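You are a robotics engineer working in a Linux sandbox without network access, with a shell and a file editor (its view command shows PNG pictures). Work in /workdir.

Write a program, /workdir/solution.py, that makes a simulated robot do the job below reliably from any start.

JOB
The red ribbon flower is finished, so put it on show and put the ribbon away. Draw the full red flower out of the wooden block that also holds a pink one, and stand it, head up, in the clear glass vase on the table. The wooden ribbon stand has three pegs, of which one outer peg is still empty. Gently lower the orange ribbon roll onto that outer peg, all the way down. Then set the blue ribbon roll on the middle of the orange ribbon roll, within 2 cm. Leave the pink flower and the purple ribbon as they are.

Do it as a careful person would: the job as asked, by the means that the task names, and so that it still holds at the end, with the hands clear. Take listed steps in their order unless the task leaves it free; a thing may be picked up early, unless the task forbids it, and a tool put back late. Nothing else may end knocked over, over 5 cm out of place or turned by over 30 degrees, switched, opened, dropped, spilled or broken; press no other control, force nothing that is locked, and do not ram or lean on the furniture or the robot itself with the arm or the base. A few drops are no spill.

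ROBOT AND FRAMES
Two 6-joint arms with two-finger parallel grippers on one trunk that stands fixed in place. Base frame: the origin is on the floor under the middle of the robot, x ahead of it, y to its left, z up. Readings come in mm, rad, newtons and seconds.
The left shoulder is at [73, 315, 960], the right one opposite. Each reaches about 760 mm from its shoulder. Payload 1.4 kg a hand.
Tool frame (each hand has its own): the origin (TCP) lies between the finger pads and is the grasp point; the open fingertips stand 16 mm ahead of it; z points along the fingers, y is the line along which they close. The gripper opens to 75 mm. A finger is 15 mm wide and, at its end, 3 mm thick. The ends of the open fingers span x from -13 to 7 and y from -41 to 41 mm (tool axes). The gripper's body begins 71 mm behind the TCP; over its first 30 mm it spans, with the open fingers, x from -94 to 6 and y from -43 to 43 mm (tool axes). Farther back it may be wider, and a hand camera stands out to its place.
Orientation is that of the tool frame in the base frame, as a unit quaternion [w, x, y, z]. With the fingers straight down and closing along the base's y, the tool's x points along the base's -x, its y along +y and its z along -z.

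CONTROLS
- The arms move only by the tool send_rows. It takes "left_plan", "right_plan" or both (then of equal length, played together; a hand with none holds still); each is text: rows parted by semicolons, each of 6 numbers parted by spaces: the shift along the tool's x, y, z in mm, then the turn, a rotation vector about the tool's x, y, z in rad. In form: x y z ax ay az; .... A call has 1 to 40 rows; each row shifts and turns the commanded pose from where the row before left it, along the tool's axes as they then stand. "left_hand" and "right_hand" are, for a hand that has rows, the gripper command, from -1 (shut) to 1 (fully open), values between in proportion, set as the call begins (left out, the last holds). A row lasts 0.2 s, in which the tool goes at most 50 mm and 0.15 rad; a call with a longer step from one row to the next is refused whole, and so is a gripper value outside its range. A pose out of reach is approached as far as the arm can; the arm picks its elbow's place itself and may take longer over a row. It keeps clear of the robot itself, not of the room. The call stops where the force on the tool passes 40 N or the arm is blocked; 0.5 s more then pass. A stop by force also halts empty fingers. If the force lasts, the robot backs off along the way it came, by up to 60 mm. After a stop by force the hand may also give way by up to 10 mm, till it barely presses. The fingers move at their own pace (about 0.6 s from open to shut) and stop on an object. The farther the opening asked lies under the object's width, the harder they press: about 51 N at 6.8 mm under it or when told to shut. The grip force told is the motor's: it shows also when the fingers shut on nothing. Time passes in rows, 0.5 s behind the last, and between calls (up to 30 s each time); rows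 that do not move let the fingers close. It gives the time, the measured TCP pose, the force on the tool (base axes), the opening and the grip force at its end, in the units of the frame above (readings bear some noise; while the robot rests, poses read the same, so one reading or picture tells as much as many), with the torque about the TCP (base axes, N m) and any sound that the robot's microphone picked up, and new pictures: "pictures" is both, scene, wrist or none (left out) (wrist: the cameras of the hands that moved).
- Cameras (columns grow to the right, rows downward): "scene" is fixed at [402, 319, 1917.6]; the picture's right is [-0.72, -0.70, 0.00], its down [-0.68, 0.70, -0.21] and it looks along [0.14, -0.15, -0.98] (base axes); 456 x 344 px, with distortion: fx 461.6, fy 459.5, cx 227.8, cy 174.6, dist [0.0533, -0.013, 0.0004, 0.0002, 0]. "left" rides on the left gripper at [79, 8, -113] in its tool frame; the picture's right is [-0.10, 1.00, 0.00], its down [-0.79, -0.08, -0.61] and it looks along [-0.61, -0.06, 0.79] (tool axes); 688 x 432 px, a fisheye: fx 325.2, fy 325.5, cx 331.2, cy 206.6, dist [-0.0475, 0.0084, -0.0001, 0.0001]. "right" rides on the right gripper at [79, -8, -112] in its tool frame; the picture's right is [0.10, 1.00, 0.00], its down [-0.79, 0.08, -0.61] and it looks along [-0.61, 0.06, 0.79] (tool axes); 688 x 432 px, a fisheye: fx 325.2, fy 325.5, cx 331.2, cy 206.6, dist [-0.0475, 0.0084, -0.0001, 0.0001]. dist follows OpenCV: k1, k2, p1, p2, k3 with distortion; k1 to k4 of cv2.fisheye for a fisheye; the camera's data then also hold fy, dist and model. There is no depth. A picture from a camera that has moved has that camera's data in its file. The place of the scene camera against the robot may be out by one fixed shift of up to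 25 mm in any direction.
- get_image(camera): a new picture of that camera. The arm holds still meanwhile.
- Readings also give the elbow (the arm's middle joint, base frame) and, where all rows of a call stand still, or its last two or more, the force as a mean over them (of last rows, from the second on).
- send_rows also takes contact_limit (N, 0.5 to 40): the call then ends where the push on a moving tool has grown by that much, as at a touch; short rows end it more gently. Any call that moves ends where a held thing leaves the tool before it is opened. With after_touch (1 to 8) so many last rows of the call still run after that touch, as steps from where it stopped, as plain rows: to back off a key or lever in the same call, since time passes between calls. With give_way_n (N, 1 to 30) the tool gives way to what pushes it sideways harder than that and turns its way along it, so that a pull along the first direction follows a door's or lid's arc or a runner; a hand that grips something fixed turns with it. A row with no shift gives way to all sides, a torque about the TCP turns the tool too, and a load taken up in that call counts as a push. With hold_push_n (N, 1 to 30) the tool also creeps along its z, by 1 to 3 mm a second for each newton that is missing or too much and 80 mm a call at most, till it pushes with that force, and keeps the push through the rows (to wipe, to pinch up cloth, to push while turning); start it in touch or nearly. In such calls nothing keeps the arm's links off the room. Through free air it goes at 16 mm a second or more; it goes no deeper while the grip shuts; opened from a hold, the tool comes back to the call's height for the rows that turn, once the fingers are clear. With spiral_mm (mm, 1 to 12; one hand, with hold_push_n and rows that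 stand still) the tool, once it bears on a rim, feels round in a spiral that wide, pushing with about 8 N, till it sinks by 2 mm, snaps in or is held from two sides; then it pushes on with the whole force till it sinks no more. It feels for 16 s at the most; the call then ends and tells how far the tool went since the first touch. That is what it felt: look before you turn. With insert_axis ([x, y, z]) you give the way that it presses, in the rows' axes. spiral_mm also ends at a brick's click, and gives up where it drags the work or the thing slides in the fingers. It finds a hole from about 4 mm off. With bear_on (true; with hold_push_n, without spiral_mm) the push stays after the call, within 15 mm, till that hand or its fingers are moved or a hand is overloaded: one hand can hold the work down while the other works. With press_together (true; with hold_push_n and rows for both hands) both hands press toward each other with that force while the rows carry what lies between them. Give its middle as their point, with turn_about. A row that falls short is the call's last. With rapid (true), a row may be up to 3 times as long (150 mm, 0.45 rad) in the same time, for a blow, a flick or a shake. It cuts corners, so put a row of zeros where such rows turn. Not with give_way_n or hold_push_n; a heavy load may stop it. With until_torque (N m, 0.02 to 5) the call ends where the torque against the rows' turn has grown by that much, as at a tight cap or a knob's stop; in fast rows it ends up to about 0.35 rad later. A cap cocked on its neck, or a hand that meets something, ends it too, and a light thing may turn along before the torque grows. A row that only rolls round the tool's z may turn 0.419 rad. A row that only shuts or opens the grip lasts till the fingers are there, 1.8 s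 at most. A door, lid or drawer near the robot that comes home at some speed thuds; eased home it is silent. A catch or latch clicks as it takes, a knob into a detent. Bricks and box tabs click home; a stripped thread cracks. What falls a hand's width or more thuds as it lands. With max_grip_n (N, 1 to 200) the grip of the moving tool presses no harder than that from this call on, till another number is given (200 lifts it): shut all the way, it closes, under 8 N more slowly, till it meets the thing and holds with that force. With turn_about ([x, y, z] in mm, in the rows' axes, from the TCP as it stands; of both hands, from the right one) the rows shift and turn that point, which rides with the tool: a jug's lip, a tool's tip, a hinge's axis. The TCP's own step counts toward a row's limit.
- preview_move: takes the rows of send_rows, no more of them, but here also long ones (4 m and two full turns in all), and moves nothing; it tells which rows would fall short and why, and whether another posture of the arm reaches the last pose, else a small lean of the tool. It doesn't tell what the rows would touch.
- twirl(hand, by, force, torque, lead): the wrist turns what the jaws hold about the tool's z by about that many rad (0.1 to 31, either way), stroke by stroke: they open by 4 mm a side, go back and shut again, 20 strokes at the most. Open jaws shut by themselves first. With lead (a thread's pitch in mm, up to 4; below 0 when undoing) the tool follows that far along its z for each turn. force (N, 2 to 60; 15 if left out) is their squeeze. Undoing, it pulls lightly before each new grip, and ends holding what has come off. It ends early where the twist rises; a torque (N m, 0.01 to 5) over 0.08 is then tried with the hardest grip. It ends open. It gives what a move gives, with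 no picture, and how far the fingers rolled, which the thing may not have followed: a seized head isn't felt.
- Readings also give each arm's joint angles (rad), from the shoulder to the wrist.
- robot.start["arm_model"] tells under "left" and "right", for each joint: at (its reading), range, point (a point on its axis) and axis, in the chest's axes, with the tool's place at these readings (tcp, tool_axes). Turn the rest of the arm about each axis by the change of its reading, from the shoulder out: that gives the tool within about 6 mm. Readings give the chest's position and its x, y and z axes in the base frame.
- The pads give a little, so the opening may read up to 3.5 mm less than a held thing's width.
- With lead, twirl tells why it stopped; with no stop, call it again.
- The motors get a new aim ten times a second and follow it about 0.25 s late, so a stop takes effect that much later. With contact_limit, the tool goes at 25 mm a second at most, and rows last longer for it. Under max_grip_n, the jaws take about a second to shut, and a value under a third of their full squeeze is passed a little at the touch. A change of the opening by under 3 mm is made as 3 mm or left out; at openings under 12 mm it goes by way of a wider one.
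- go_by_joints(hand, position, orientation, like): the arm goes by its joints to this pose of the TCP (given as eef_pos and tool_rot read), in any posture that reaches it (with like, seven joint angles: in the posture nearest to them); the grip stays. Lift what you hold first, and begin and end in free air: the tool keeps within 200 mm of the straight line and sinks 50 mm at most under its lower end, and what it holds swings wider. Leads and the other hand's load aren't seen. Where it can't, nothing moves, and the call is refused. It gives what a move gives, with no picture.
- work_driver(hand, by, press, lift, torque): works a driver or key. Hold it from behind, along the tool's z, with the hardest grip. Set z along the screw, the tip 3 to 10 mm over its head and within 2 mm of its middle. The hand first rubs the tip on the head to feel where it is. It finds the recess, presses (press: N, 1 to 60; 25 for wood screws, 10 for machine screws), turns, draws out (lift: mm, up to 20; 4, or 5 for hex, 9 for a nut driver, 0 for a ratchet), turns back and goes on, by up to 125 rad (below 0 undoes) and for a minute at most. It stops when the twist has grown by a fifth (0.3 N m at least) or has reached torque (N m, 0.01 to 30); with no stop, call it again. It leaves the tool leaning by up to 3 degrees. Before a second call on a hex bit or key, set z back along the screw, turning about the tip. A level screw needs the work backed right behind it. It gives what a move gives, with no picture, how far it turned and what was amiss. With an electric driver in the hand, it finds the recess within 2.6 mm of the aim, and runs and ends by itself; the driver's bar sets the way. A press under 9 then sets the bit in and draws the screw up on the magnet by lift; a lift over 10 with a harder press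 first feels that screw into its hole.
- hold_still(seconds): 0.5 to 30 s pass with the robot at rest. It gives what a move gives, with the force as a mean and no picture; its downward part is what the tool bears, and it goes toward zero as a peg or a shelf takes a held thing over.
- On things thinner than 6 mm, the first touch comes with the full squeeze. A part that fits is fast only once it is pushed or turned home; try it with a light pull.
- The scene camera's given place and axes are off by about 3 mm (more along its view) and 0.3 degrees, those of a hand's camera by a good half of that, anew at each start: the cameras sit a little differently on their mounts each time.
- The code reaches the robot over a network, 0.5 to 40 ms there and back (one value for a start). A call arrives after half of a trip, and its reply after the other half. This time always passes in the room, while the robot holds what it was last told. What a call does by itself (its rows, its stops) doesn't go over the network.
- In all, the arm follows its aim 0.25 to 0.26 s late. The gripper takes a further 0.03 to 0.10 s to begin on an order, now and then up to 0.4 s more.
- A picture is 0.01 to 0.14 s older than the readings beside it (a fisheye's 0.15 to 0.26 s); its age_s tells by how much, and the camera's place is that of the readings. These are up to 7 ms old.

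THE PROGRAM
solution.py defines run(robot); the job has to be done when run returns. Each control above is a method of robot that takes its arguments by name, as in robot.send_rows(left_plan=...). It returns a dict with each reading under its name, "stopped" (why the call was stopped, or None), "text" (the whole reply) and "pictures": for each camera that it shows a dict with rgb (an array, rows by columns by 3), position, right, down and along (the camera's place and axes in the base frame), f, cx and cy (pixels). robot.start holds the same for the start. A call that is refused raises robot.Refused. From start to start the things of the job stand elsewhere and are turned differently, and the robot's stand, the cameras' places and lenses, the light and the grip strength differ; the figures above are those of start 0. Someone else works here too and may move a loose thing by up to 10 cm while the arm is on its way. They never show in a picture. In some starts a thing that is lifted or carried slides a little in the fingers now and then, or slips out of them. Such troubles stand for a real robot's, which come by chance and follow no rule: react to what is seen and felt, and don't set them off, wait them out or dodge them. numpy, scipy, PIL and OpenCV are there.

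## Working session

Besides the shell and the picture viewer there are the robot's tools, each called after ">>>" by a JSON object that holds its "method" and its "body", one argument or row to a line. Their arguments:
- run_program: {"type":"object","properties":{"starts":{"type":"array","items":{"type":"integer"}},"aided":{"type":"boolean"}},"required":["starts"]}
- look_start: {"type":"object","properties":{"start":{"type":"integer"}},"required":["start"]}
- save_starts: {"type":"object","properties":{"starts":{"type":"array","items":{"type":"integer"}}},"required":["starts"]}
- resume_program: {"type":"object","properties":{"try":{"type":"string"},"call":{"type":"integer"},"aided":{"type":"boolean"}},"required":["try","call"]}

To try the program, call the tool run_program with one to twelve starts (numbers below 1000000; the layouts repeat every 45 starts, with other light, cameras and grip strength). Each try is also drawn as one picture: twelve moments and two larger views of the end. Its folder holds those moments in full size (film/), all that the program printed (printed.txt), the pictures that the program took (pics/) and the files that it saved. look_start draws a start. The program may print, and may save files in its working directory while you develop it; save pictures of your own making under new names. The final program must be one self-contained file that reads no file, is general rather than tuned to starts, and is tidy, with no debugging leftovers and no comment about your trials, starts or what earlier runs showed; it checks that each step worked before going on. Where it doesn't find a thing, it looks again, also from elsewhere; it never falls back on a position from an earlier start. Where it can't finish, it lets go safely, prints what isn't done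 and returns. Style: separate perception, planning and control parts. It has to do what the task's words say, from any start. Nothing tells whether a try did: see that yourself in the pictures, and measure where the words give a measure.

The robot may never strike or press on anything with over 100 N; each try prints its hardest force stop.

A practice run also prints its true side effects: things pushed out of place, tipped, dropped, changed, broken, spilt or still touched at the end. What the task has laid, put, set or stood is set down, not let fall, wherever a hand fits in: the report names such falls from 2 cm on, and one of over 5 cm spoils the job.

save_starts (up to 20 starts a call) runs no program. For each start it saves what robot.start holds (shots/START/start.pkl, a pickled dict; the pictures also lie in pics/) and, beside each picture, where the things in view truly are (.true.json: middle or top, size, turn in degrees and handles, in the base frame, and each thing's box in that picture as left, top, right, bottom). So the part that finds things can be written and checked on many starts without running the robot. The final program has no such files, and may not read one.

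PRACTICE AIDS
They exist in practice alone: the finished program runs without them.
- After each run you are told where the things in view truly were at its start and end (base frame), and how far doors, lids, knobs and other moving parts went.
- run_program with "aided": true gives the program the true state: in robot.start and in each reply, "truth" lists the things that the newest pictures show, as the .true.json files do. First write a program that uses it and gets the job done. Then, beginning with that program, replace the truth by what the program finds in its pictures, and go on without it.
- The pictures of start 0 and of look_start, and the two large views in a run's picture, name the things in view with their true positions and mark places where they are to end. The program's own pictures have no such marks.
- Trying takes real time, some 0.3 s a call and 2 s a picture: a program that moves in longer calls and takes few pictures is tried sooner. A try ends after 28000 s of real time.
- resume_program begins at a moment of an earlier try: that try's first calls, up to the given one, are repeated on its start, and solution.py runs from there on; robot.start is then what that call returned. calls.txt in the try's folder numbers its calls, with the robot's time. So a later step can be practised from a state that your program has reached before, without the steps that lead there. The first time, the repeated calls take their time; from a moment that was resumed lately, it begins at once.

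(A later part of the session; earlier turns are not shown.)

>>> {"method": "run_program", "body": {
  "starts": [96,135,90,116,141,225],
  "aided": true
}}

```text
start 96: the program ran to its end; ended at 261 s after 168 calls; force stops 0; side effects: none; picture: runs/031_start96/film.png
truly, at the start (base frame, mm): finished flower middle [671.0, 380.0, 868.0], turned -90.0 degrees; glass vase middle [524.0, 219.0, 825.0], turned 127.0 degrees; ribbon roll middle [577.0, -138.0, 772.0], turned -9.0 degrees; third ribbon stand peg top [680.0, -65.0, 776.0], turned -90.0 degrees; ribbon roll middle [591.0, 74.0, 772.0], turned -2.0 degrees; glued petal middle [505.0, 406.0, 954.0], its own corners [[515.0, 403.0, 949.0], [508.0, 418.0, 962.0], [493.0, 411.0, 962.0], [500.0, 396.0, 949.0]], 84% lying open; glued petal middle [489.0, 383.0, 954.0], its own corners [[496.0, 391.0, 949.0], [481.0, 393.0, 963.0], [479.0, 376.0, 962.0], [495.0, 374.0, 949.0]], 84% lying open; ribbon end middle [580.0, -114.0, 773.0], its own corners [[605.0, -135.0, 760.0], [549.0, -118.0, 760.0], [548.0, -118.0, 785.0], [605.0, -135.0, 785.0]], 16% lying open; glued petal middle [497.0, 380.0, 965.0], its own corners [[500.0, 388.0, 958.0], [493.0, 388.0, 977.0], [493.0, 372.0, 977.0], [500.0, 372.0, 958.0]], 44% lying open; glued petal middle [516.0, 400.0, 966.0], its own corners [[524.0, 397.0, 959.0], [523.0, 403.0, 979.0], [507.0, 403.0, 978.0], [508.0, 396.0, 958.0]], 42% lying open; finished flower middle [521.0, 380.0, 868.0], turned -90.0 degrees; glued petal middle [533.0, 403.0, 955.0], its own corners [[536.0, 392.0, 951.0], [545.0, 405.0, 965.0], [532.0, 415.0, 964.0], [523.0, 402.0, 950.0]], 78% lying open; glued petal middle [501.0, 356.0, 954.0], its own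 corners [[498.0, 366.0, 948.0], [489.0, 354.0, 963.0], [503.0, 344.0, 963.0], [512.0, 358.0, 950.0]], 82% lying open; glued petal middle [515.0, 361.0, 966.0], its own corners [[507.0, 364.0, 958.0], [506.0, 358.0, 978.0], [522.0, 357.0, 979.0], [524.0, 363.0, 959.0]], 38% lying open; glued petal middle [536.0, 380.0, 967.0], its own corners [[533.0, 372.0, 959.0], [539.0, 372.0, 979.0], [538.0, 388.0, 979.0], [533.0, 388.0, 959.0]], 37% lying open; glued petal middle [545.0, 376.0, 956.0], its own corners [[537.0, 369.0, 950.0], [552.0, 367.0, 965.0], [554.0, 383.0, 966.0], [540.0, 385.0, 950.0]], 80% lying open
truly, at the end (base frame, mm): finished flower middle [538.0, 227.0, 858.0], turned -16.0 degrees; glass vase middle [524.0, 219.0, 825.0], turned 127.0 degrees; ribbon roll middle [685.0, -64.0, 789.0], turned -72.0 degrees; third ribbon stand peg top [685.0, -65.0, 776.0], turned -89.0 degrees; ribbon roll middle [686.0, -64.0, 814.0], turned -16.0 degrees; glued petal middle [488.0, 383.0, 954.0], its own corners [[495.0, 391.0, 949.0], [480.0, 393.0, 963.0], [478.0, 376.0, 962.0], [494.0, 374.0, 949.0]], 83% lying open; glued petal middle [496.0, 380.0, 965.0], its own corners [[499.0, 388.0, 958.0], [492.0, 388.0, 977.0], [492.0, 372.0, 977.0], [499.0, 372.0, 958.0]], 44% lying open; glued petal middle [504.0, 406.0, 954.0], its own corners [[514.0, 403.0, 949.0], [507.0, 418.0, 962.0], [492.0, 411.0, 962.0], [499.0, 396.0, 949.0]], 83% lying open; glued petal middle [515.0, 400.0, 966.0], its own corners [[524.0, 397.0, 959.0], [523.0, 403.0, 979.0], [506.0, 403.0, 978.0], [507.0, 396.0, 958.0]], 42% lying open; glued petal middle [500.0, 356.0, 954.0], its own corners [[497.0, 366.0, 948.0], [488.0, 354.0, 963.0], [502.0, 344.0, 963.0], [511.0, 358.0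, 950.0]], 83% lying open; glued petal middle [514.0, 361.0, 966.0], its own corners [[506.0, 364.0, 958.0], [505.0, 358.0, 978.0], [521.0, 357.0, 979.0], [523.0, 363.0, 959.0]], 37% lying open; glued petal middle [532.0, 402.0, 955.0], its own corners [[535.0, 392.0, 951.0], [544.0, 405.0, 965.0], [531.0, 414.0, 964.0], [522.0, 402.0, 950.0]], 79% lying open; glued petal middle [535.0, 380.0, 967.0], its own corners [[532.0, 372.0, 959.0], [538.0, 372.0, 979.0], [537.0, 388.0, 979.0], [532.0, 388.0, 959.0]], 40% lying open; glued petal middle [525.0, 354.0, 956.0], its own corners [[515.0, 357.0, 950.0], [520.0, 342.0, 964.0], [535.0, 348.0, 965.0], [531.0, 363.0, 951.0]], 79% lying open; finished flower middle [520.0, 380.0, 868.0], turned -90.0 degrees; glued petal middle [544.0, 376.0, 956.0], its own corners [[536.0, 369.0, 950.0], [551.0, 367.0, 965.0], [553.0, 383.0, 966.0], [539.0, 385.0, 950.0]], 79% lying open

start 135: the program ran to its end; ended at 341 s after 209 calls; force stops 0; side effects: none; picture: runs/031_start135/film.png
truly, at the start (base frame, mm): finished flower middle [671.0, 480.0, 868.0], turned -90.0 degrees; glass vase middle [564.0, 234.0, 825.0], turned -84.0 degrees; ribbon roll middle [576.0, -68.0, 772.0], turned -24.0 degrees; third ribbon stand peg top [680.0, 35.0, 776.0], turned -90.0 degrees; ribbon roll middle [544.0, 133.0, 772.0], turned -34.0 degrees; glued petal middle [489.0, 483.0, 954.0], its own corners [[496.0, 491.0, 949.0], [481.0, 493.0, 963.0], [479.0, 476.0, 962.0], [495.0, 474.0, 949.0]], 84% lying open; glued petal middle [505.0, 506.0, 954.0], its own corners [[515.0, 503.0, 949.0], [508.0, 518.0, 962.0], [493.0, 511.0, 962.0], [500.0, 496.0, 949.0]], 84% lying open; glued petal middle [496.0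, 480.0, 965.0], its own corners [[500.0, 488.0, 958.0], [493.0, 488.0, 977.0], [493.0, 472.0, 977.0], [500.0, 472.0, 958.0]], 44% lying open; glued petal middle [516.0, 500.0, 966.0], its own corners [[524.0, 497.0, 959.0], [523.0, 503.0, 979.0], [507.0, 503.0, 978.0], [508.0, 496.0, 958.0]], 42% lying open; finished flower middle [521.0, 480.0, 868.0], turned -90.0 degrees; glued petal middle [501.0, 456.0, 954.0], its own corners [[498.0, 466.0, 948.0], [489.0, 454.0, 963.0], [503.0, 444.0, 963.0], [512.0, 458.0, 950.0]], 82% lying open; glued petal middle [533.0, 503.0, 955.0], its own corners [[536.0, 492.0, 951.0], [545.0, 505.0, 965.0], [532.0, 515.0, 964.0], [523.0, 502.0, 950.0]], 78% lying open; glued petal middle [515.0, 461.0, 966.0], its own corners [[507.0, 464.0, 958.0], [506.0, 458.0, 978.0], [522.0, 457.0, 979.0], [524.0, 463.0, 959.0]], 38% lying open; glued petal middle [536.0, 480.0, 967.0], its own corners [[533.0, 472.0, 959.0], [539.0, 472.0, 979.0], [538.0, 488.0, 979.0], [533.0, 488.0, 959.0]], 37% lying open; glued petal middle [526.0, 454.0, 955.0], its own corners [[516.0, 457.0, 950.0], [521.0, 442.0, 964.0], [537.0, 448.0, 965.0], [532.0, 463.0, 951.0]], 81% lying open; glued petal middle [545.0, 476.0, 956.0], its own corners [[537.0, 469.0, 950.0], [552.0, 467.0, 965.0], [554.0, 483.0, 966.0], [540.0, 485.0, 950.0]], 80% lying open
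truly, at the end (base frame, mm): finished flower middle [579.0, 228.0, 858.0], turned -160.0 degrees; glass vase middle [564.0, 234.0, 825.0], turned -84.0 degrees; ribbon roll middle [685.0, 31.0, 788.0], turned 32.0 degrees; third ribbon stand peg top [684.0, 32.0, 776.0], turned -89.0 degrees; ribbon roll middle [685.0, 31.0, 813.0], turned -57.0 degrees; glued petal middle [488.0, 483.0, 954.0], its own corners [[495.0, 491.0, 949.0], [480.0, 492.0, 963.0], [478.0, 476.0, 962.0], [494.0, 474.0, 949.0]], 85% lying open; glued petal middle [496.0, 480.0, 965.0], its own corners [[499.0, 488.0, 958.0], [492.0, 488.0, 977.0], [492.0, 472.0, 977.0], [499.0, 472.0, 958.0]], 42% lying open; glued petal middle [500.0, 456.0, 954.0], its own corners [[497.0, 466.0, 948.0], [488.0, 454.0, 963.0], [502.0, 444.0, 963.0], [511.0, 458.0, 950.0]], 83% lying open; glued petal middle [504.0, 506.0, 954.0], its own corners [[514.0, 503.0, 949.0], [507.0, 518.0, 962.0], [492.0, 511.0, 962.0], [499.0, 496.0, 949.0]], 83% lying open; glued petal middle [515.0, 500.0, 966.0], its own corners [[523.0, 496.0, 959.0], [522.0, 503.0, 979.0], [506.0, 502.0, 978.0], [507.0, 496.0, 958.0]], 41% lying open; glued petal middle [514.0, 461.0, 966.0], its own corners [[506.0, 464.0, 958.0], [505.0, 458.0, 978.0], [521.0, 457.0, 979.0], [523.0, 463.0, 959.0]], 38% lying open; glued petal middle [525.0, 454.0, 955.0], its own corners [[515.0, 457.0, 950.0], [520.0, 442.0, 964.0], [536.0, 448.0, 965.0], [531.0, 463.0, 951.0]], 80% lying open; glued petal middle [535.0, 480.0, 967.0], its own corners [[532.0, 472.0, 959.0], [538.0, 472.0, 979.0], [537.0, 488.0, 979.0], [532.0, 488.0, 959.0]], 40% lying open; glued petal middle [532.0, 502.0, 955.0], its own corners [[535.0, 492.0, 951.0], [544.0, 505.0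, 965.0], [531.0, 514.0, 964.0], [522.0, 502.0, 950.0]], 78% lying open; finished flower middle [519.0, 480.0, 868.0], turned -90.0 degrees; glued petal middle [544.0, 476.0, 956.0], its own corners [[536.0, 469.0, 950.0], [551.0, 467.0, 965.0], [553.0, 483.0, 966.0], [539.0, 485.0, 950.0]], 79% lying open

start 90: the program ran to its end; ended at 285 s after 172 calls; force stops 0; side effects: none; picture: runs/031_start90/film.png
truly, at the start (base frame, mm): finished flower middle [671.0, 480.0, 868.0], turned -90.0 degrees; glass vase middle [564.0, 234.0, 825.0], turned -84.0 degrees; ribbon roll middle [576.0, -68.0, 772.0], turned -24.0 degrees; third ribbon stand peg top [680.0, 35.0, 776.0], turned -90.0 degrees; ribbon roll middle [544.0, 133.0, 772.0], turned -34.0 degrees; glued petal middle [489.0, 483.0, 954.0], its own corners [[496.0, 491.0, 949.0], [481.0, 493.0, 963.0], [479.0, 476.0, 962.0], [495.0, 474.0, 949.0]], 84% lying open; glued petal middle [505.0, 506.0, 954.0], its own corners [[515.0, 503.0, 949.0], [508.0, 518.0, 962.0], [493.0, 511.0, 962.0], [500.0, 496.0, 949.0]], 84% lying open; glued petal middle [496.0, 480.0, 965.0], its own corners [[500.0, 488.0, 958.0], [493.0, 488.0, 977.0], [493.0, 472.0, 977.0], [500.0, 472.0, 958.0]], 44% lying open; glued petal middle [516.0, 500.0, 966.0], its own corners [[524.0, 497.0, 959.0], [523.0, 503.0, 979.0], [507.0, 503.0, 978.0], [508.0, 496.0, 958.0]], 42% lying open; finished flower middle [521.0, 480.0, 868.0], turned -90.0 degrees; glued petal middle [501.0, 456.0, 954.0], its own corners [[498.0, 466.0, 948.0], [489.0, 454.0, 963.0], [503.0, 444.0, 963.0], [512.0, 458.0, 950.0]], 82% lying open; glued petal middle [533.0, 503.0, 955.0], its own corners [[536.0, 492.0, 951.0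], [545.0, 505.0, 965.0], [532.0, 515.0, 964.0], [523.0, 502.0, 950.0]], 78% lying open; glued petal middle [515.0, 461.0, 966.0], its own corners [[507.0, 464.0, 958.0], [506.0, 458.0, 978.0], [522.0, 457.0, 979.0], [524.0, 463.0, 959.0]], 38% lying open; glued petal middle [536.0, 480.0, 967.0], its own corners [[533.0, 472.0, 959.0], [539.0, 472.0, 979.0], [538.0, 488.0, 979.0], [533.0, 488.0, 959.0]], 37% lying open; glued petal middle [526.0, 454.0, 955.0], its own corners [[516.0, 457.0, 950.0], [521.0, 442.0, 964.0], [537.0, 448.0, 965.0], [532.0, 463.0, 951.0]], 81% lying open; glued petal middle [545.0, 476.0, 956.0], its own corners [[537.0, 469.0, 950.0], [552.0, 467.0, 965.0], [554.0, 483.0, 966.0], [540.0, 485.0, 950.0]], 80% lying open
truly, at the end (base frame, mm): finished flower middle [579.0, 226.0, 858.0], turned -159.0 degrees; glass vase middle [564.0, 234.0, 825.0], turned -84.0 degrees; ribbon roll middle [684.0, 32.0, 788.0], turned 36.0 degrees; third ribbon stand peg top [685.0, 33.0, 776.0], turned -89.0 degrees; ribbon roll middle [686.0, 32.0, 813.0], turned -56.0 degrees; glued petal middle [485.0, 482.0, 953.0], its own corners [[493.0, 490.0, 949.0], [477.0, 492.0, 962.0], [475.0, 475.0, 962.0], [491.0, 473.0, 949.0]], 83% lying open; glued petal middle [493.0, 479.0, 965.0], its own corners [[496.0, 487.0, 958.0], [490.0, 487.0, 977.0], [489.0, 471.0, 977.0], [496.0, 471.0, 957.0]], 43% lying open; glued petal middle [498.0, 455.0, 954.0], its own corners [[494.0, 465.0, 948.0], [486.0, 453.0, 962.0], [499.0, 443.0, 962.0], [509.0, 457.0, 950.0]], 82% lying open; glued petal middle [501.0, 505.0, 954.0], its own corners [[512.0, 502.0, 950.0], [504.0, 517.0, 962.0], [489.0, 510.0, 962.0], [497.0, 495.0, 949.0]], 84% lying open; glued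 petal middle [512.0, 499.0, 966.0], its own corners [[521.0, 496.0, 959.0], [520.0, 502.0, 979.0], [503.0, 502.0, 978.0], [504.0, 495.0, 958.0]], 38% lying open; glued petal middle [523.0, 453.0, 955.0], its own corners [[513.0, 456.0, 950.0], [517.0, 441.0, 964.0], [533.0, 447.0, 965.0], [528.0, 462.0, 951.0]], 80% lying open; glued petal middle [532.0, 479.0, 967.0], its own corners [[529.0, 471.0, 959.0], [535.0, 471.0, 979.0], [534.0, 487.0, 979.0], [529.0, 487.0, 959.0]], 39% lying open; glued petal middle [530.0, 502.0, 956.0], its own corners [[533.0, 491.0, 951.0], [541.0, 504.0, 965.0], [528.0, 514.0, 965.0], [520.0, 501.0, 950.0]], 79% lying open; finished flower middle [517.0, 479.0, 868.0], turned -90.0 degrees; glued petal middle [541.0, 475.0, 956.0], its own corners [[534.0, 468.0, 950.0], [548.0, 466.0, 965.0], [550.0, 482.0, 966.0], [536.0, 484.0, 950.0]], 78% lying open; flower stand middle [597.0, 480.0, 785.0], turned -90.0 degrees

start 116: the program ran to its end; ended at 260 s after 163 calls; force stops 0; side effects: none; picture: runs/031_start116/film.png
truly, at the start (base frame, mm): finished flower middle [671.0, 380.0, 868.0], turned -90.0 degrees; glass vase middle [572.0, 154.0, 825.0], turned -28.0 degrees; ribbon roll middle [529.0, -185.0, 772.0], turned 151.0 degrees; third ribbon stand peg top [680.0, -65.0, 776.0], turned -90.0 degrees; ribbon roll middle [564.0, 27.0, 772.0], turned 167.0 degrees; ribbon end middle [518.0, -207.0, 773.0], its own corners [[502.0, -179.0, 760.0], [549.0, -214.0, 760.0], [549.0, -214.0, 785.0], [502.0, -179.0, 785.0]], 16% lying open; glued petal middle [505.0, 406.0, 954.0], its own corners [[515.0, 403.0, 949.0], [508.0, 418.0, 962.0], [493.0, 411.0, 962.0], [500.0, 396.0, 949.0]],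 84% lying open; glued petal middle [489.0, 383.0, 954.0], its own corners [[496.0, 391.0, 949.0], [481.0, 393.0, 963.0], [479.0, 376.0, 962.0], [495.0, 374.0, 949.0]], 84% lying open; glued petal middle [496.0, 380.0, 965.0], its own corners [[500.0, 388.0, 958.0], [493.0, 388.0, 977.0], [493.0, 372.0, 977.0], [500.0, 372.0, 958.0]], 44% lying open; glued petal middle [516.0, 400.0, 966.0], its own corners [[524.0, 397.0, 959.0], [523.0, 403.0, 979.0], [507.0, 403.0, 978.0], [508.0, 396.0, 958.0]], 42% lying open; finished flower middle [521.0, 380.0, 868.0], turned -90.0 degrees; glued petal middle [533.0, 403.0, 955.0], its own corners [[536.0, 392.0, 951.0], [545.0, 405.0, 965.0], [532.0, 415.0, 964.0], [523.0, 402.0, 950.0]], 78% lying open; glued petal middle [501.0, 356.0, 954.0], its own corners [[498.0, 366.0, 948.0], [489.0, 354.0, 963.0], [503.0, 344.0, 963.0], [512.0, 358.0, 950.0]], 82% lying open; glued petal middle [515.0, 361.0, 966.0], its own corners [[507.0, 364.0, 958.0], [506.0, 358.0, 978.0], [522.0, 357.0, 979.0], [524.0, 363.0, 959.0]], 38% lying open; glued petal middle [536.0, 380.0, 967.0], its own corners [[533.0, 372.0, 959.0], [539.0, 372.0, 979.0], [538.0, 388.0, 979.0], [533.0, 388.0, 959.0]], 37% lying open; glued petal middle [545.0, 376.0, 956.0], its own corners [[537.0, 369.0, 950.0], [552.0, 367.0, 965.0], [554.0, 383.0, 966.0], [540.0, 385.0, 950.0]], 80% lying open
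truly, at the end (base frame, mm): finished flower middle [588.0, 151.0, 858.0], turned -50.0 degrees; glass vase middle [572.0, 154.0, 825.0], turned -29.0 degrees; ribbon roll middle [697.0, -60.0, 788.0], turned 113.0 degrees; third ribbon stand peg top [695.0, -61.0, 776.0], turned -87.0 degrees; ribbon roll middle [696.0, -61.0, 813.0], turned 154.0 degrees; glued petal middle [489.0, 383.0, 954.0], its own corners [[496.0, 391.0, 949.0], [481.0, 393.0, 963.0], [479.0, 376.0, 962.0], [495.0, 374.0, 949.0]], 84% lying open; glued petal middle [496.0, 380.0, 965.0], its own corners [[500.0, 388.0, 958.0], [493.0, 388.0, 977.0], [493.0, 372.0, 977.0], [500.0, 372.0, 958.0]], 44% lying open; glued petal middle [505.0, 406.0, 954.0], its own corners [[515.0, 403.0, 949.0], [508.0, 418.0, 962.0], [493.0, 411.0, 962.0], [500.0, 396.0, 949.0]], 84% lying open; glued petal middle [516.0, 400.0, 966.0], its own corners [[524.0, 397.0, 959.0], [523.0, 403.0, 979.0], [507.0, 403.0, 978.0], [508.0, 396.0, 958.0]], 42% lying open; glued petal middle [501.0, 356.0, 954.0], its own corners [[498.0, 366.0, 948.0], [489.0, 354.0, 963.0], [503.0, 344.0, 963.0], [512.0, 358.0, 950.0]], 82% lying open; glued petal middle [515.0, 361.0, 966.0], its own corners [[507.0, 364.0, 958.0], [506.0, 358.0, 978.0], [522.0, 357.0, 979.0], [524.0, 363.0, 959.0]], 38% lying open; glued petal middle [533.0, 403.0, 955.0], its own corners [[536.0, 392.0, 951.0], [545.0, 405.0, 965.0], [532.0, 415.0, 964.0], [523.0, 402.0, 950.0]], 78% lying open; glued petal middle [536.0, 380.0, 967.0], its own corners [[533.0, 372.0, 959.0], [539.0, 372.0, 979.0], [538.0, 388.0, 979.0], [533.0, 388.0, 959.0]], 37% lying open; glued petal middle [526.0, 354.0, 955.0], its own corners [[516.0, 357.0, 950.0], [521.0,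 342.0, 964.0], [537.0, 348.0, 965.0], [532.0, 363.0, 951.0]], 81% lying open; finished flower middle [521.0, 380.0, 868.0], turned -90.0 degrees; glued petal middle [545.0, 376.0, 956.0], its own corners [[537.0, 369.0, 950.0], [552.0, 367.0, 965.0], [554.0, 383.0, 966.0], [540.0, 385.0, 950.0]], 80% lying open

start 141: the program ran to its end; ended at 233 s after 155 calls; force stops 0; side effects: none; picture: runs/031_start141/film.png
truly, at the start (base frame, mm): finished flower middle [671.0, 380.0, 868.0], turned -90.0 degrees; glass vase middle [524.0, 219.0, 825.0], turned 127.0 degrees; ribbon roll middle [577.0, -138.0, 772.0], turned -9.0 degrees; third ribbon stand peg top [680.0, -65.0, 776.0], turned -90.0 degrees; ribbon roll middle [591.0, 74.0, 772.0], turned -2.0 degrees; glued petal middle [504.0, 405.0, 954.0], its own corners [[515.0, 403.0, 949.0], [507.0, 417.0, 962.0], [492.0, 410.0, 962.0], [500.0, 395.0, 949.0]], 87% lying open; glued petal middle [489.0, 382.0, 954.0], its own corners [[496.0, 390.0, 949.0], [481.0, 391.0, 963.0], [479.0, 375.0, 962.0], [495.0, 373.0, 949.0]], 82% lying open; ribbon end middle [580.0, -114.0, 773.0], its own corners [[605.0, -135.0, 760.0], [549.0, -118.0, 760.0], [548.0, -118.0, 785.0], [605.0, -135.0, 785.0]], 16% lying open; glued petal middle [497.0, 379.0, 965.0], its own corners [[500.0, 387.0, 958.0], [493.0, 387.0, 977.0], [493.0, 371.0, 977.0], [500.0, 371.0, 958.0]], 42% lying open; glued petal middle [515.0, 399.0, 966.0], its own corners [[524.0, 396.0, 959.0], [523.0, 402.0, 979.0], [506.0, 402.0, 978.0], [508.0, 396.0, 958.0]], 40% lying open; finished flower middle [521.0, 380.0, 868.0], turned -88.0 degrees; glued petal middle [533.0, 403.0, 955.0], its own corners [[536.0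, 392.0, 951.0], [545.0, 405.0, 965.0], [531.0, 414.0, 964.0], [523.0, 402.0, 950.0]], 79% lying open; glued petal middle [502.0, 356.0, 954.0], its own corners [[499.0, 365.0, 948.0], [491.0, 353.0, 963.0], [504.0, 344.0, 963.0], [513.0, 357.0, 950.0]], 79% lying open; glued petal middle [516.0, 360.0, 966.0], its own corners [[508.0, 364.0, 958.0], [507.0, 358.0, 978.0], [523.0, 357.0, 979.0], [524.0, 363.0, 959.0]], 38% lying open; glued petal middle [536.0, 380.0, 967.0], its own corners [[533.0, 372.0, 959.0], [539.0, 372.0, 979.0], [538.0, 389.0, 979.0], [533.0, 388.0, 959.0]], 35% lying open; glued petal middle [545.0, 376.0, 956.0], its own corners [[538.0, 369.0, 950.0], [552.0, 367.0, 965.0], [554.0, 384.0, 966.0], [540.0, 385.0, 950.0]], 79% lying open
truly, at the end (base frame, mm): finished flower middle [539.0, 224.0, 858.0], turned -13.0 degrees; glass vase middle [524.0, 219.0, 825.0], turned 127.0 degrees; ribbon roll middle [687.0, -64.0, 788.0], turned -75.0 degrees; third ribbon stand peg top [686.0, -64.0, 776.0], turned -88.0 degrees; ribbon roll middle [687.0, -64.0, 813.0], turned -17.0 degrees; glued petal middle [489.0, 382.0, 954.0], its own corners [[496.0, 390.0, 949.0], [481.0, 391.0, 963.0], [479.0, 375.0, 962.0], [495.0, 373.0, 949.0]], 81% lying open; glued petal middle [497.0, 379.0, 965.0], its own corners [[500.0, 387.0, 958.0], [493.0, 387.0, 977.0], [493.0, 371.0, 977.0], [500.0, 371.0, 958.0]], 42% lying open; glued petal middle [504.0, 405.0, 954.0], its own corners [[515.0, 403.0, 949.0], [507.0, 417.0, 962.0], [492.0, 410.0, 962.0], [500.0, 395.0, 949.0]], 86% lying open; glued petal middle [515.0, 399.0, 966.0], its own corners [[524.0, 396.0, 959.0], [523.0, 403.0, 979.0], [506.0, 402.0, 978.0], [508.0, 396.0, 958.0]], 39%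 lying open; glued petal middle [502.0, 356.0, 954.0], its own corners [[498.0, 365.0, 948.0], [491.0, 353.0, 963.0], [504.0, 344.0, 963.0], [513.0, 357.0, 950.0]], 79% lying open; glued petal middle [516.0, 360.0, 966.0], its own corners [[508.0, 364.0, 958.0], [507.0, 358.0, 978.0], [523.0, 357.0, 979.0], [524.0, 363.0, 959.0]], 38% lying open; glued petal middle [533.0, 403.0, 955.0], its own corners [[536.0, 392.0, 951.0], [545.0, 405.0, 965.0], [531.0, 414.0, 964.0], [523.0, 402.0, 950.0]], 79% lying open; glued petal middle [536.0, 380.0, 967.0], its own corners [[533.0, 372.0, 959.0], [539.0, 372.0, 979.0], [538.0, 389.0, 979.0], [533.0, 388.0, 959.0]], 36% lying open; finished flower middle [521.0, 380.0, 868.0], turned -88.0 degrees; glued petal middle [527.0, 354.0, 955.0], its own corners [[517.0, 357.0, 950.0], [522.0, 342.0, 964.0], [538.0, 348.0, 965.0], [533.0, 363.0, 951.0]], 80% lying open; glued petal middle [545.0, 376.0, 956.0], its own corners [[538.0, 369.0, 950.0], [552.0, 367.0, 965.0], [554.0, 384.0, 966.0], [540.0, 385.0, 950.0]], 79% lying open

start 225: the program ran to its end; ended at 290 s after 176 calls; force stops 0; side effects: none; picture: runs/031_start225/film.png
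truly, at the start (base frame, mm): finished flower middle [671.0, 480.0, 868.0], turned -90.0 degrees; glass vase middle [564.0, 234.0, 825.0], turned -84.0 degrees; ribbon roll middle [576.0, -68.0, 772.0], turned -24.0 degrees; third ribbon stand peg top [680.0, 35.0, 776.0], turned -90.0 degrees; ribbon roll middle [544.0, 133.0, 772.0], turned -34.0 degrees; glued petal middle [489.0, 483.0, 954.0], its own corners [[496.0, 491.0, 949.0], [481.0, 493.0, 963.0], [479.0, 476.0, 962.0], [495.0, 474.0, 949.0]], 84% lying open; glued petal middle [505.0, 506.0, 954.0], its own corners [[515.0, 503.0, 949.0], [508.0, 518.0, 962.0], [493.0, 511.0, 962.0], [500.0, 496.0, 949.0]], 84% lying open; glued petal middle [496.0, 480.0, 965.0], its own corners [[500.0, 488.0, 958.0], [493.0, 488.0, 977.0], [493.0, 472.0, 977.0], [500.0, 472.0, 958.0]], 44% lying open; glued petal middle [516.0, 500.0, 966.0], its own corners [[524.0, 497.0, 959.0], [523.0, 503.0, 979.0], [507.0, 503.0, 978.0], [508.0, 496.0, 958.0]], 42% lying open; finished flower middle [521.0, 480.0, 868.0], turned -90.0 degrees; glued petal middle [501.0, 456.0, 954.0], its own corners [[498.0, 466.0, 948.0], [489.0, 454.0, 963.0], [503.0, 444.0, 963.0], [512.0, 458.0, 950.0]], 82% lying open; glued petal middle [533.0, 503.0, 955.0], its own corners [[536.0, 492.0, 951.0], [545.0, 505.0, 965.0], [532.0, 515.0, 964.0], [523.0, 502.0, 950.0]], 78% lying open; glued petal middle [515.0, 461.0, 966.0], its own corners [[507.0, 464.0, 958.0], [506.0, 458.0, 978.0], [522.0, 457.0, 979.0], [524.0, 463.0, 959.0]], 38% lying open; glued petal middle [536.0, 480.0, 967.0], its own corners [[533.0, 472.0, 959.0], [539.0, 472.0, 979.0], [538.0, 488.0, 979.0], [533.0, 488.0, 959.0]], 37% lying open; glued petal middle [526.0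, 454.0, 955.0], its own corners [[516.0, 457.0, 950.0], [521.0, 442.0, 964.0], [537.0, 448.0, 965.0], [532.0, 463.0, 951.0]], 81% lying open; glued petal middle [545.0, 476.0, 956.0], its own corners [[537.0, 469.0, 950.0], [552.0, 467.0, 965.0], [554.0, 483.0, 966.0], [540.0, 485.0, 950.0]], 80% lying open
truly, at the end (base frame, mm): finished flower middle [579.0, 227.0, 858.0], turned -160.0 degrees; glass vase middle [564.0, 234.0, 825.0], turned -84.0 degrees; ribbon roll middle [683.0, 32.0, 788.0], turned 32.0 degrees; third ribbon stand peg top [683.0, 33.0, 776.0], turned -89.0 degrees; ribbon roll middle [684.0, 32.0, 813.0], turned -56.0 degrees; glued petal middle [487.0, 483.0, 954.0], its own corners [[495.0, 491.0, 949.0], [480.0, 492.0, 963.0], [477.0, 476.0, 962.0], [493.0, 474.0, 949.0]], 83% lying open; glued petal middle [495.0, 480.0, 965.0], its own corners [[499.0, 488.0, 958.0], [492.0, 488.0, 977.0], [491.0, 472.0, 977.0], [499.0, 471.0, 958.0]], 41% lying open; glued petal middle [500.0, 456.0, 954.0], its own corners [[497.0, 466.0, 948.0], [488.0, 453.0, 963.0], [501.0, 444.0, 963.0], [511.0, 457.0, 950.0]], 80% lying open; glued petal middle [503.0, 506.0, 954.0], its own corners [[514.0, 503.0, 949.0], [507.0, 517.0, 962.0], [492.0, 510.0, 962.0], [499.0, 496.0, 949.0]], 83% lying open; glued petal middle [514.0, 460.0, 966.0], its own corners [[506.0, 464.0, 958.0], [505.0, 458.0, 978.0], [521.0, 457.0, 979.0], [522.0, 463.0, 959.0]], 38% lying open; glued petal middle [514.0, 499.0, 966.0], its own corners [[523.0, 496.0, 959.0], [522.0, 502.0, 979.0], [506.0, 502.0, 978.0], [507.0, 496.0, 958.0]], 40% lying open; glued petal middle [525.0, 453.0, 955.0], its own corners [[515.0, 457.0, 950.0], [520.0, 442.0, 964.0], [535.0, 448.0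, 965.0], [531.0, 462.0, 951.0]], 79% lying open; glued petal middle [534.0, 480.0, 967.0], its own corners [[531.0, 471.0, 959.0], [537.0, 471.0, 979.0], [537.0, 488.0, 979.0], [531.0, 488.0, 959.0]], 39% lying open; glued petal middle [532.0, 502.0, 956.0], its own corners [[535.0, 492.0, 951.0], [544.0, 505.0, 965.0], [530.0, 514.0, 964.0], [522.0, 502.0, 950.0]], 78% lying open; finished flower middle [519.0, 480.0, 868.0], turned -90.0 degrees; glued petal middle [543.0, 476.0, 956.0], its own corners [[536.0, 468.0, 950.0], [551.0, 466.0, 965.0], [552.0, 483.0, 966.0], [539.0, 485.0, 950.0]], 80% lying open
```

```bash
cd /workdir && ls && ls runs | tail -20 && wc -l src/*.py && cat dev/build.sh && cat solution.py
```

```text
dev
pics
runs
shots
solution.py
src
src_024
src_028
start0
view
028_start87
028_start88
028_start89
028_start90
028_start91
028_start92
028_start93
028_start94
028_start95
030_start116
030_start135
030_start180
030_start90
030_start96
031_start116
031_start135
031_start141
031_start225
031_start90
031_start96
  102 src/00_head.py
  100 src/10_view.py
  146 src/12_search.py
  246 src/14_outline.py
  243 src/20_plan.py
  127 src/22_tasks.py
  146 src/30_control.py
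  496 src/40_job.py
 1606 total
#!/bin/bash
cd /workdir && cat src/[0-9]*.py > dev/sol.py
import sys; sys.path.insert(0,'/workdir/dev')
import hooks
def run(robot): hooks.run(robot)
```

```bash
cd /workdir && cat src/00_head.py src/10_view.py src/12_search.py
```

```text
"""Stand the red flower in the vase, then thread the orange and the blue roll on the free outer peg.

Lengths are in mm and poses in the robot's base frame.  Four parts follow:
perception (pictures to poses), planning (poses to paths that keep clear),
control (paths to rows) and the job, which checks each step before the next.
"""
from collections import namedtuple
from functools import cached_property, partial
from itertools import combinations, product

import cv2
import numpy as np
from scipy.ndimage import map_coordinates
from scipy.optimize import least_squares
from scipy.spatial.transform import Rotation

# The sizes of the things of the job.
TABLE_Z = 760.0
STAND_HALF = np.array([129.6, 42.2])
STAND_HEIGHT = 16.2
BEVEL = 3.0
PEG_PITCH = 85.0
PEG_RADIUS = 3.75
PEG_TOP = 94.7
BLOCK_HALF = np.array([110.0, 40.0])
BLOCK_HEIGHT = 50.0
HOLE_PITCH = 75.0
ROLL_HEIGHT = 25.0
HOLE_RADIUS = 5.8
VASE_RADIUS, VASE_BORE = 36.2, 34.5
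VASE_HEIGHT = 130.0
FOOT_HEIGHT = 11.0
STEM_LENGTH = 168.0
HEAD_RADIUS = 45.0
HEAD_HEIGHT = 50.0
# The middle of the head of a flower that leans in the vase: how far aside, and how high.
LEANING_HEAD = (64.0, 180.0)

# A roll's radius and height; the arc in degrees that its loose end covers, and how far that stands off at last;
# its core's outline as a Fourier series; and the mix of R, G and B in which its ribbon is darkest.
Roll = namedtuple("Roll", "radius height end_arc end_gap core mix")
ROLLS = {
    "orange": Roll(26.55, 24.5, 140, 8.5, [(21.5, 0), (1.07, -1.2), (0.69, 2.8), (0.37, -0.4), (0.19, 2.4), (0.15, -1.6)],
                   (-0.3, 1, 0)),
    "blue": Roll(28.3, 24.2, 70, 3.5, [(20.5, 0), (0.21, 1.7)], (1, 0, -0.3)),
}

UP = np.array([0.0, 0.0, 1.0])

Pose = namedtuple("Pose", "at axes")


class Trouble(Exception):
    """A step cannot be finished."""


def unit(vector):
    return vector / np.linalg.norm(vector, axis=-1, keepdims=True)


def turn(vector):
    """The rotation matrix of a rotation vector."""
    return Rotation.from_rotvec(vector).as_matrix()


def turn_vector(matrix):
    return Rotation.from_matrix(matrix).as_rotvec()


def relative(pose, frame):
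    """The pose as it lies in this frame."""
    return Pose((pose.at - frame.at) @ frame.axes, frame.axes.T @ pose.axes)


def carried(pose, frame):
    """The pose that is given in this frame."""
    return Pose(frame.at + frame.axes @ pose.at, frame.axes @ pose.axes)


def heading(angle):
    """Level unit vectors at these angles from the x axis."""
    return np.stack([np.cos(angle), np.sin(angle), np.zeros_like(angle)], -1)


def at_height(point, z):
    return np.array([point[0], point[1], z], float)


def position(place):
    """Of a place that is a pose or a mere point."""
    return place.at if isinstance(place, Pose) else place


def on_table(pose):
    """The pose set upright on the table."""
    return Pose(at_height(pose.at, TABLE_Z), turn(UP * np.arctan2(*pose.axes[1::-1, 0])))


def level_distance(a, b):
    return float(np.hypot(a[0] - b[0], a[1] - b[1]))


# ----------------------------------------------------------------------------
# Perception: cameras and colours
# ----------------------------------------------------------------------------

# Hue and its half width in degrees, then the saturations at which a colour sets in and is full.
COLOURS = {
    "red": (2, 22, 0.35, 0.65),
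    "orange": (3, 24, 0.20, 0.45),
    "blue": (215, 25, 0.20, 0.45),
    "purple": (280, 32, 0.20, 0.45),
    "pink": (335, 20, 0.15, 0.30),
    "wood": (33, 18, 0.14, 0.28),
}


def ramp(value, low, high):
    return np.clip((value - low) / (high - low), 0, 1)


class View:
    """A picture, white-balanced, with its camera."""

    def __init__(self, picture):
        left, _, right = np.linalg.svd(np.column_stack([picture[k] for k in ("right", "down", "along")]))
        self.axes = left @ right
        self.origin = np.array(picture["position"], float)
        self.focal = np.array([picture["f"], picture.get("fy", picture["f"])])
        self.centre = np.array([picture["cx"], picture["cy"]])
        self.dist = np.array(picture["dist"], float)
        self.fisheye = picture["model"] == "fisheye"
        self.rgb = self._balanced(picture["rgb"].astype(np.float32))
        self._images = {}

    @staticmethod
    def _balanced(rgb):
        pixels = rgb[::3, ::3].reshape(-1, 3)
        bright = pixels[pixels.mean(1) > np.percentile(pixels.mean(1), 55)]
        grey = np.median(bright, 0)
        for _ in range(2):
            ratio = bright / grey
            plain = np.ptp(ratio, axis=1) < 0.12 * ratio.max(1)
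            if plain.any():
                grey = np.median(bright[plain], 0)
        return (rgb / np.maximum(grey, 1) * 0.7).astype(np.float32)

    @cached_property
    def hsv(self):
        return cv2.cvtColor(cv2.GaussianBlur(self.rgb, (0, 0), 0.6), cv2.COLOR_RGB2HSV)

    @cached_property
    def grey(self):
        return self.rgb.mean(2)

    def mixed(self, mix):
        """The weighted sum of the red, green and blue channels."""
        if mix not in self._images:
            self._images[mix] = self.rgb @ np.float32(mix)
        return self._images[mix]

    def colour(self, name):
        """How much each pixel has this colour, from 0 to 1."""
        if name not in self._images:
            hue, saturation, value = self.hsv.transpose(2, 0, 1)
            if name == "white":
                share = ramp(saturation, 0.45, 0.2) * ramp(value, 0.2, 0.35)
            else:
                middle, width, faint, full = COLOURS[name]
                off = np.abs((hue - middle + 180) % 360 - 180)
                share = ramp(off, width, 0.6 * width) * ramp(saturation, faint, full) * ramp(value, 0.06, 0.14)
            self._images[name] = share.astype(np.float32)
        return self._images[name]

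    def project(self, points):
        local = (points - self.origin) @ self.axes
        across = np.maximum(np.hypot(local[..., 0], local[..., 1]), 1e-9)
        if self.fisheye:
            angle = np.arctan2(across, local[..., 2])
            radius = angle * np.polyval(np.r_[self.dist[::-1], 1], angle ** 2)
        else:
            slope = np.minimum(across / np.maximum(local[..., 2], 1e-6), 1.5)
            radius = slope * np.polyval([self.dist[1], self.dist[0], 1], slope ** 2)
        return local[..., :2] * (radius / across)[..., None] * self.focal + self.centre

    def inside(self, pixels, margin=2):
        rows, columns = self.rgb.shape[:2]
        good = np.all((pixels >= margin) & (pixels <= np.array([columns, rows]) - 1 - margin), -1)
        if self.fisheye:
            good &= np.linalg.norm((pixels - self.centre) / self.focal, axis=-1) < 1.03
        return good

    def sample(self, image, points, outside=0.0):
        """The values of an image where these points in space appear."""
        pixels = self.project(points)
        return np.where(self.inside(pixels), read_pixels(image, pixels), outside)


def read_pixels(image, pixels):
    return map_coordinates(image, [pixels[..., 1], pixels[..., 0]], order=1, mode="nearest")


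# ----------------------------------------------------------------------------
# Perception: finding things on level planes
# ----------------------------------------------------------------------------

WORKSPACE = (np.array([560.0, 40.0]), np.array([340.0, 620.0]))
CELL = 2.0


class Plane:
    """A level patch at some height, onto which a view's images are laid."""

    def __init__(self, view, height, near=None, span=None):
        middle, half = WORKSPACE if near is None else (near[:2], (span, span))
        x, y = (np.arange(m - h, m + h, CELL) for m, h in zip(middle, half))
        self.points = np.stack([*np.meshgrid(x, y, indexing="ij"), np.full((len(x), len(y)), TABLE_Z + height)], -1)
        self.pixels = view.project(self.points)
        self.seen = view.inside(self.pixels).astype(np.float32)

    def lay(self, image):
        return read_pixels(image, self.pixels) * self.seen

    def within(self, point, distance):
        return np.hypot(*(self.points[..., :2] - point[:2]).transpose(2, 0, 1)) < distance

    def best(self, score):
        """The point of the highest score, on the table, and that score."""
        cell = np.unravel_index(np.argmax(score), score.shape)
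        return at_height(self.points[cell], TABLE_Z), float(score[cell])


def stencil_grid(reach):
    steps = np.arange(-int(reach / CELL) - 1, int(reach / CELL) + 2) * CELL
    return np.meshgrid(steps, steps, indexing="ij")


def mean_under(image, stencil):
    return cv2.filter2D(image, -1, (stencil / stencil.sum()).astype(np.float32), borderType=cv2.BORDER_CONSTANT)


def ring_mean(image, inner, outer):
    radius = np.hypot(*stencil_grid(outer))
    return mean_under(image, (radius >= inner) & (radius <= outer))


def find_roll(view, name, height=ROLL_HEIGHT, near=None, span=None):
    """Where a ring of this colour lies round a white core, or None."""
    plane = Plane(view, height, near, span)
    colour, white = plane.lay(view.colour(name)), plane.lay(view.colour("white"))
    ring = np.minimum(ring_mean(colour, 21, 28), 0.6) / 0.6
    core = ring_mean(white, 8, 17) * (1 - ring_mean(colour, 0, 17))
    grey = plane.lay(view.grey)
    hole = ramp(1 - ring_mean(grey, 0, 4) / np.maximum(ring_mean(grey, 9, 16), 0.1), 0.03, 0.3)
    at, score = plane.best(ring * core ** 2 * hole * (1 - ring_mean(colour, 40, 48)))
    return at if score > 0.25 else None


def find_head(view, name, near=None, span=None):
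    """The place on the table under a flower's head of this colour, or None."""
    plane = Plane(view, FOOT_HEIGHT + STEM_LENGTH + HEAD_HEIGHT / 2, near, span)
    colour = plane.lay(view.colour(name))
    at, score = plane.best(ring_mean(colour, 8, 38) - 0.5 * ring_mean(colour, 50, 62))
    return at if score > 0.3 else None


def find_head_over_vase(view, vase):
    """The place on the table under the head of a red flower that leans in the vase, or None."""
    heads = vase + heading(np.linspace(0, 2 * np.pi, 24, endpoint=False)) * LEANING_HEAD[0] + UP * LEANING_HEAD[1]
    ball = np.array(list(product((-14, 0, 14), repeat=3)))
    scores = view.sample(view.colour("red"), heads[:, None] + ball).mean(1)
    return at_height(heads[np.argmax(scores)], TABLE_Z) if scores.max() > 0.4 else None


def find_board(view, image, outline, half, height, near, span):
    """The pose of the board, with its middle within span of near, that the image fills best, or None."""
    plane = Plane(view, height, near, span + half[0] + 30)
    filled = plane.lay(image)
    layers = np.dstack([filled, plane.seen - filled, plane.within(near, span)]).astype(np.float32)
    middle = (np.array(filled.shape[::-1]) - 1) / 2
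    inner, outer = (tuple(np.int32(size[::-1] / CELL) * 2 + 1) for size in (half, half + 18))
    found = []
    for degrees in range(0, 180, 3):
        spin = cv2.getRotationMatrix2D(tuple(middle), degrees, 1)
        spun = cv2.warpAffine(layers, spin, filled.shape[::-1], flags=cv2.INTER_LINEAR | cv2.WARP_INVERSE_MAP)
        under, round_it = (cv2.boxFilter(spun, -1, size, normalize=False) for size in (inner, outer))
        border = (round_it - under)[..., 0] / (np.prod(outer) - np.prod(inner))
        score = (under[..., 0] - 0.3 * under[..., 1]) / np.prod(inner) - 0.5 * border - (spun[..., 2] < 0.5)
        _, best, _, cell = cv2.minMaxLoc(score)
        found.append((best, degrees, spin @ [*cell, 1]))
    score, degrees, cell = max(found, key=lambda each: each[0])
    if score < 0.25:
        return None
    guess = Pose(at_height(plane.points[0, 0, :2] + cell[::-1] * CELL, TABLE_Z), turn(UP * np.radians(degrees)))
    fit = fit_outline(view, guess, outline, (4, 3, 2.5), free_play(5, 0.003, 0.05))
    return Pose(guess.at, on_table(fit).axes)


def find_vase(view, near=None, span=None):
    """Where the thin dark ring of the vase's rim shows, or None."""
    plane = Plane(view, VASE_HEIGHT, near, span)
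    if not plane.seen[1:].any():
        return None
    cell_pixels = np.median(np.linalg.norm(np.diff(plane.pixels, axis=0), axis=-1)[plane.seen[1:] > 0])
    grey = plane.lay(cv2.GaussianBlur(view.grey, (0, 0), max(0.5 * cell_pixels, 0.3)))
    plain = plane.lay(view.colour("white"))

    def shifted(image, offset):
        move = np.float32([[1, 0, -offset[1] / CELL], [0, 1, -offset[0] / CELL]])
        return cv2.warpAffine(image, move, image.shape[::-1])

    score, ways = 0, heading(np.linspace(0, 2 * np.pi, 32, endpoint=False))
    for way in ways:
        beside = np.minimum(shifted(grey, way * (VASE_RADIUS - 5)), shifted(grey, way * (VASE_RADIUS + 5)))
        darker = 1 - shifted(grey, way * VASE_RADIUS) / np.maximum(beside, 0.1)
        score = score + ramp(darker, 0, 0.15) * shifted(plain, way * (VASE_RADIUS - 6))
    at, score = plane.best(score / len(ways))
    return at if score > 0.45 else None


def find_stand(view, purple):
    """The stand under the purple roll; its x axis points from the free outer peg to that roll."""
    roll = view.project(purple + UP * (STAND_HEIGHT + ROLL_HEIGHT / 2))
    rim = view.project(purple + UP * (STAND_HEIGHT + ROLL_HEIGHT / 2) + view.axes[:, 0] * 32)
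    wood = cv2.circle(view.colour("wood").copy(), np.int32(roll), int(np.linalg.norm(rim - roll)), 1, -1)
    stand = find_board(view, wood, stand_outline, STAND_HALF, STAND_HEIGHT / 2, purple, PEG_PITCH + 20)
    if stand is not None and stand.axes[:, 0] @ (purple - stand.at) < 0:
        stand = Pose(stand.at, turn(UP * np.pi) @ stand.axes)
    return stand


def survey(view):
    """All things of the job as the scene camera shows them; those not seen are left out."""
    found = {name: find_roll(view, name) for name in ("orange", "blue")}
    found["vase"], found["pink"] = find_vase(view), find_head(view, "pink")
    found["purple"] = find_roll(view, "purple", STAND_HEIGHT + ROLL_HEIGHT)
    if found["purple"] is not None:
        found["stand"] = find_stand(view, found["purple"])
    if found["pink"] is not None:
        heads = cv2.dilate(np.maximum(view.colour("pink"), view.colour("red")), np.ones((3, 3)))
        wood = np.maximum(view.colour("wood"), 0.3 * heads)
        block = find_board(view, wood, block_outline, BLOCK_HALF, BLOCK_HEIGHT / 2, found["pink"], BLOCK_HALF[0])
        found["block"] = block
        if block is not None:
            found["red"] = find_head(view, "red", 2 * block.at - found["pink"], 130)
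    return {name: place for name, place in found.items() if place is not None}
```

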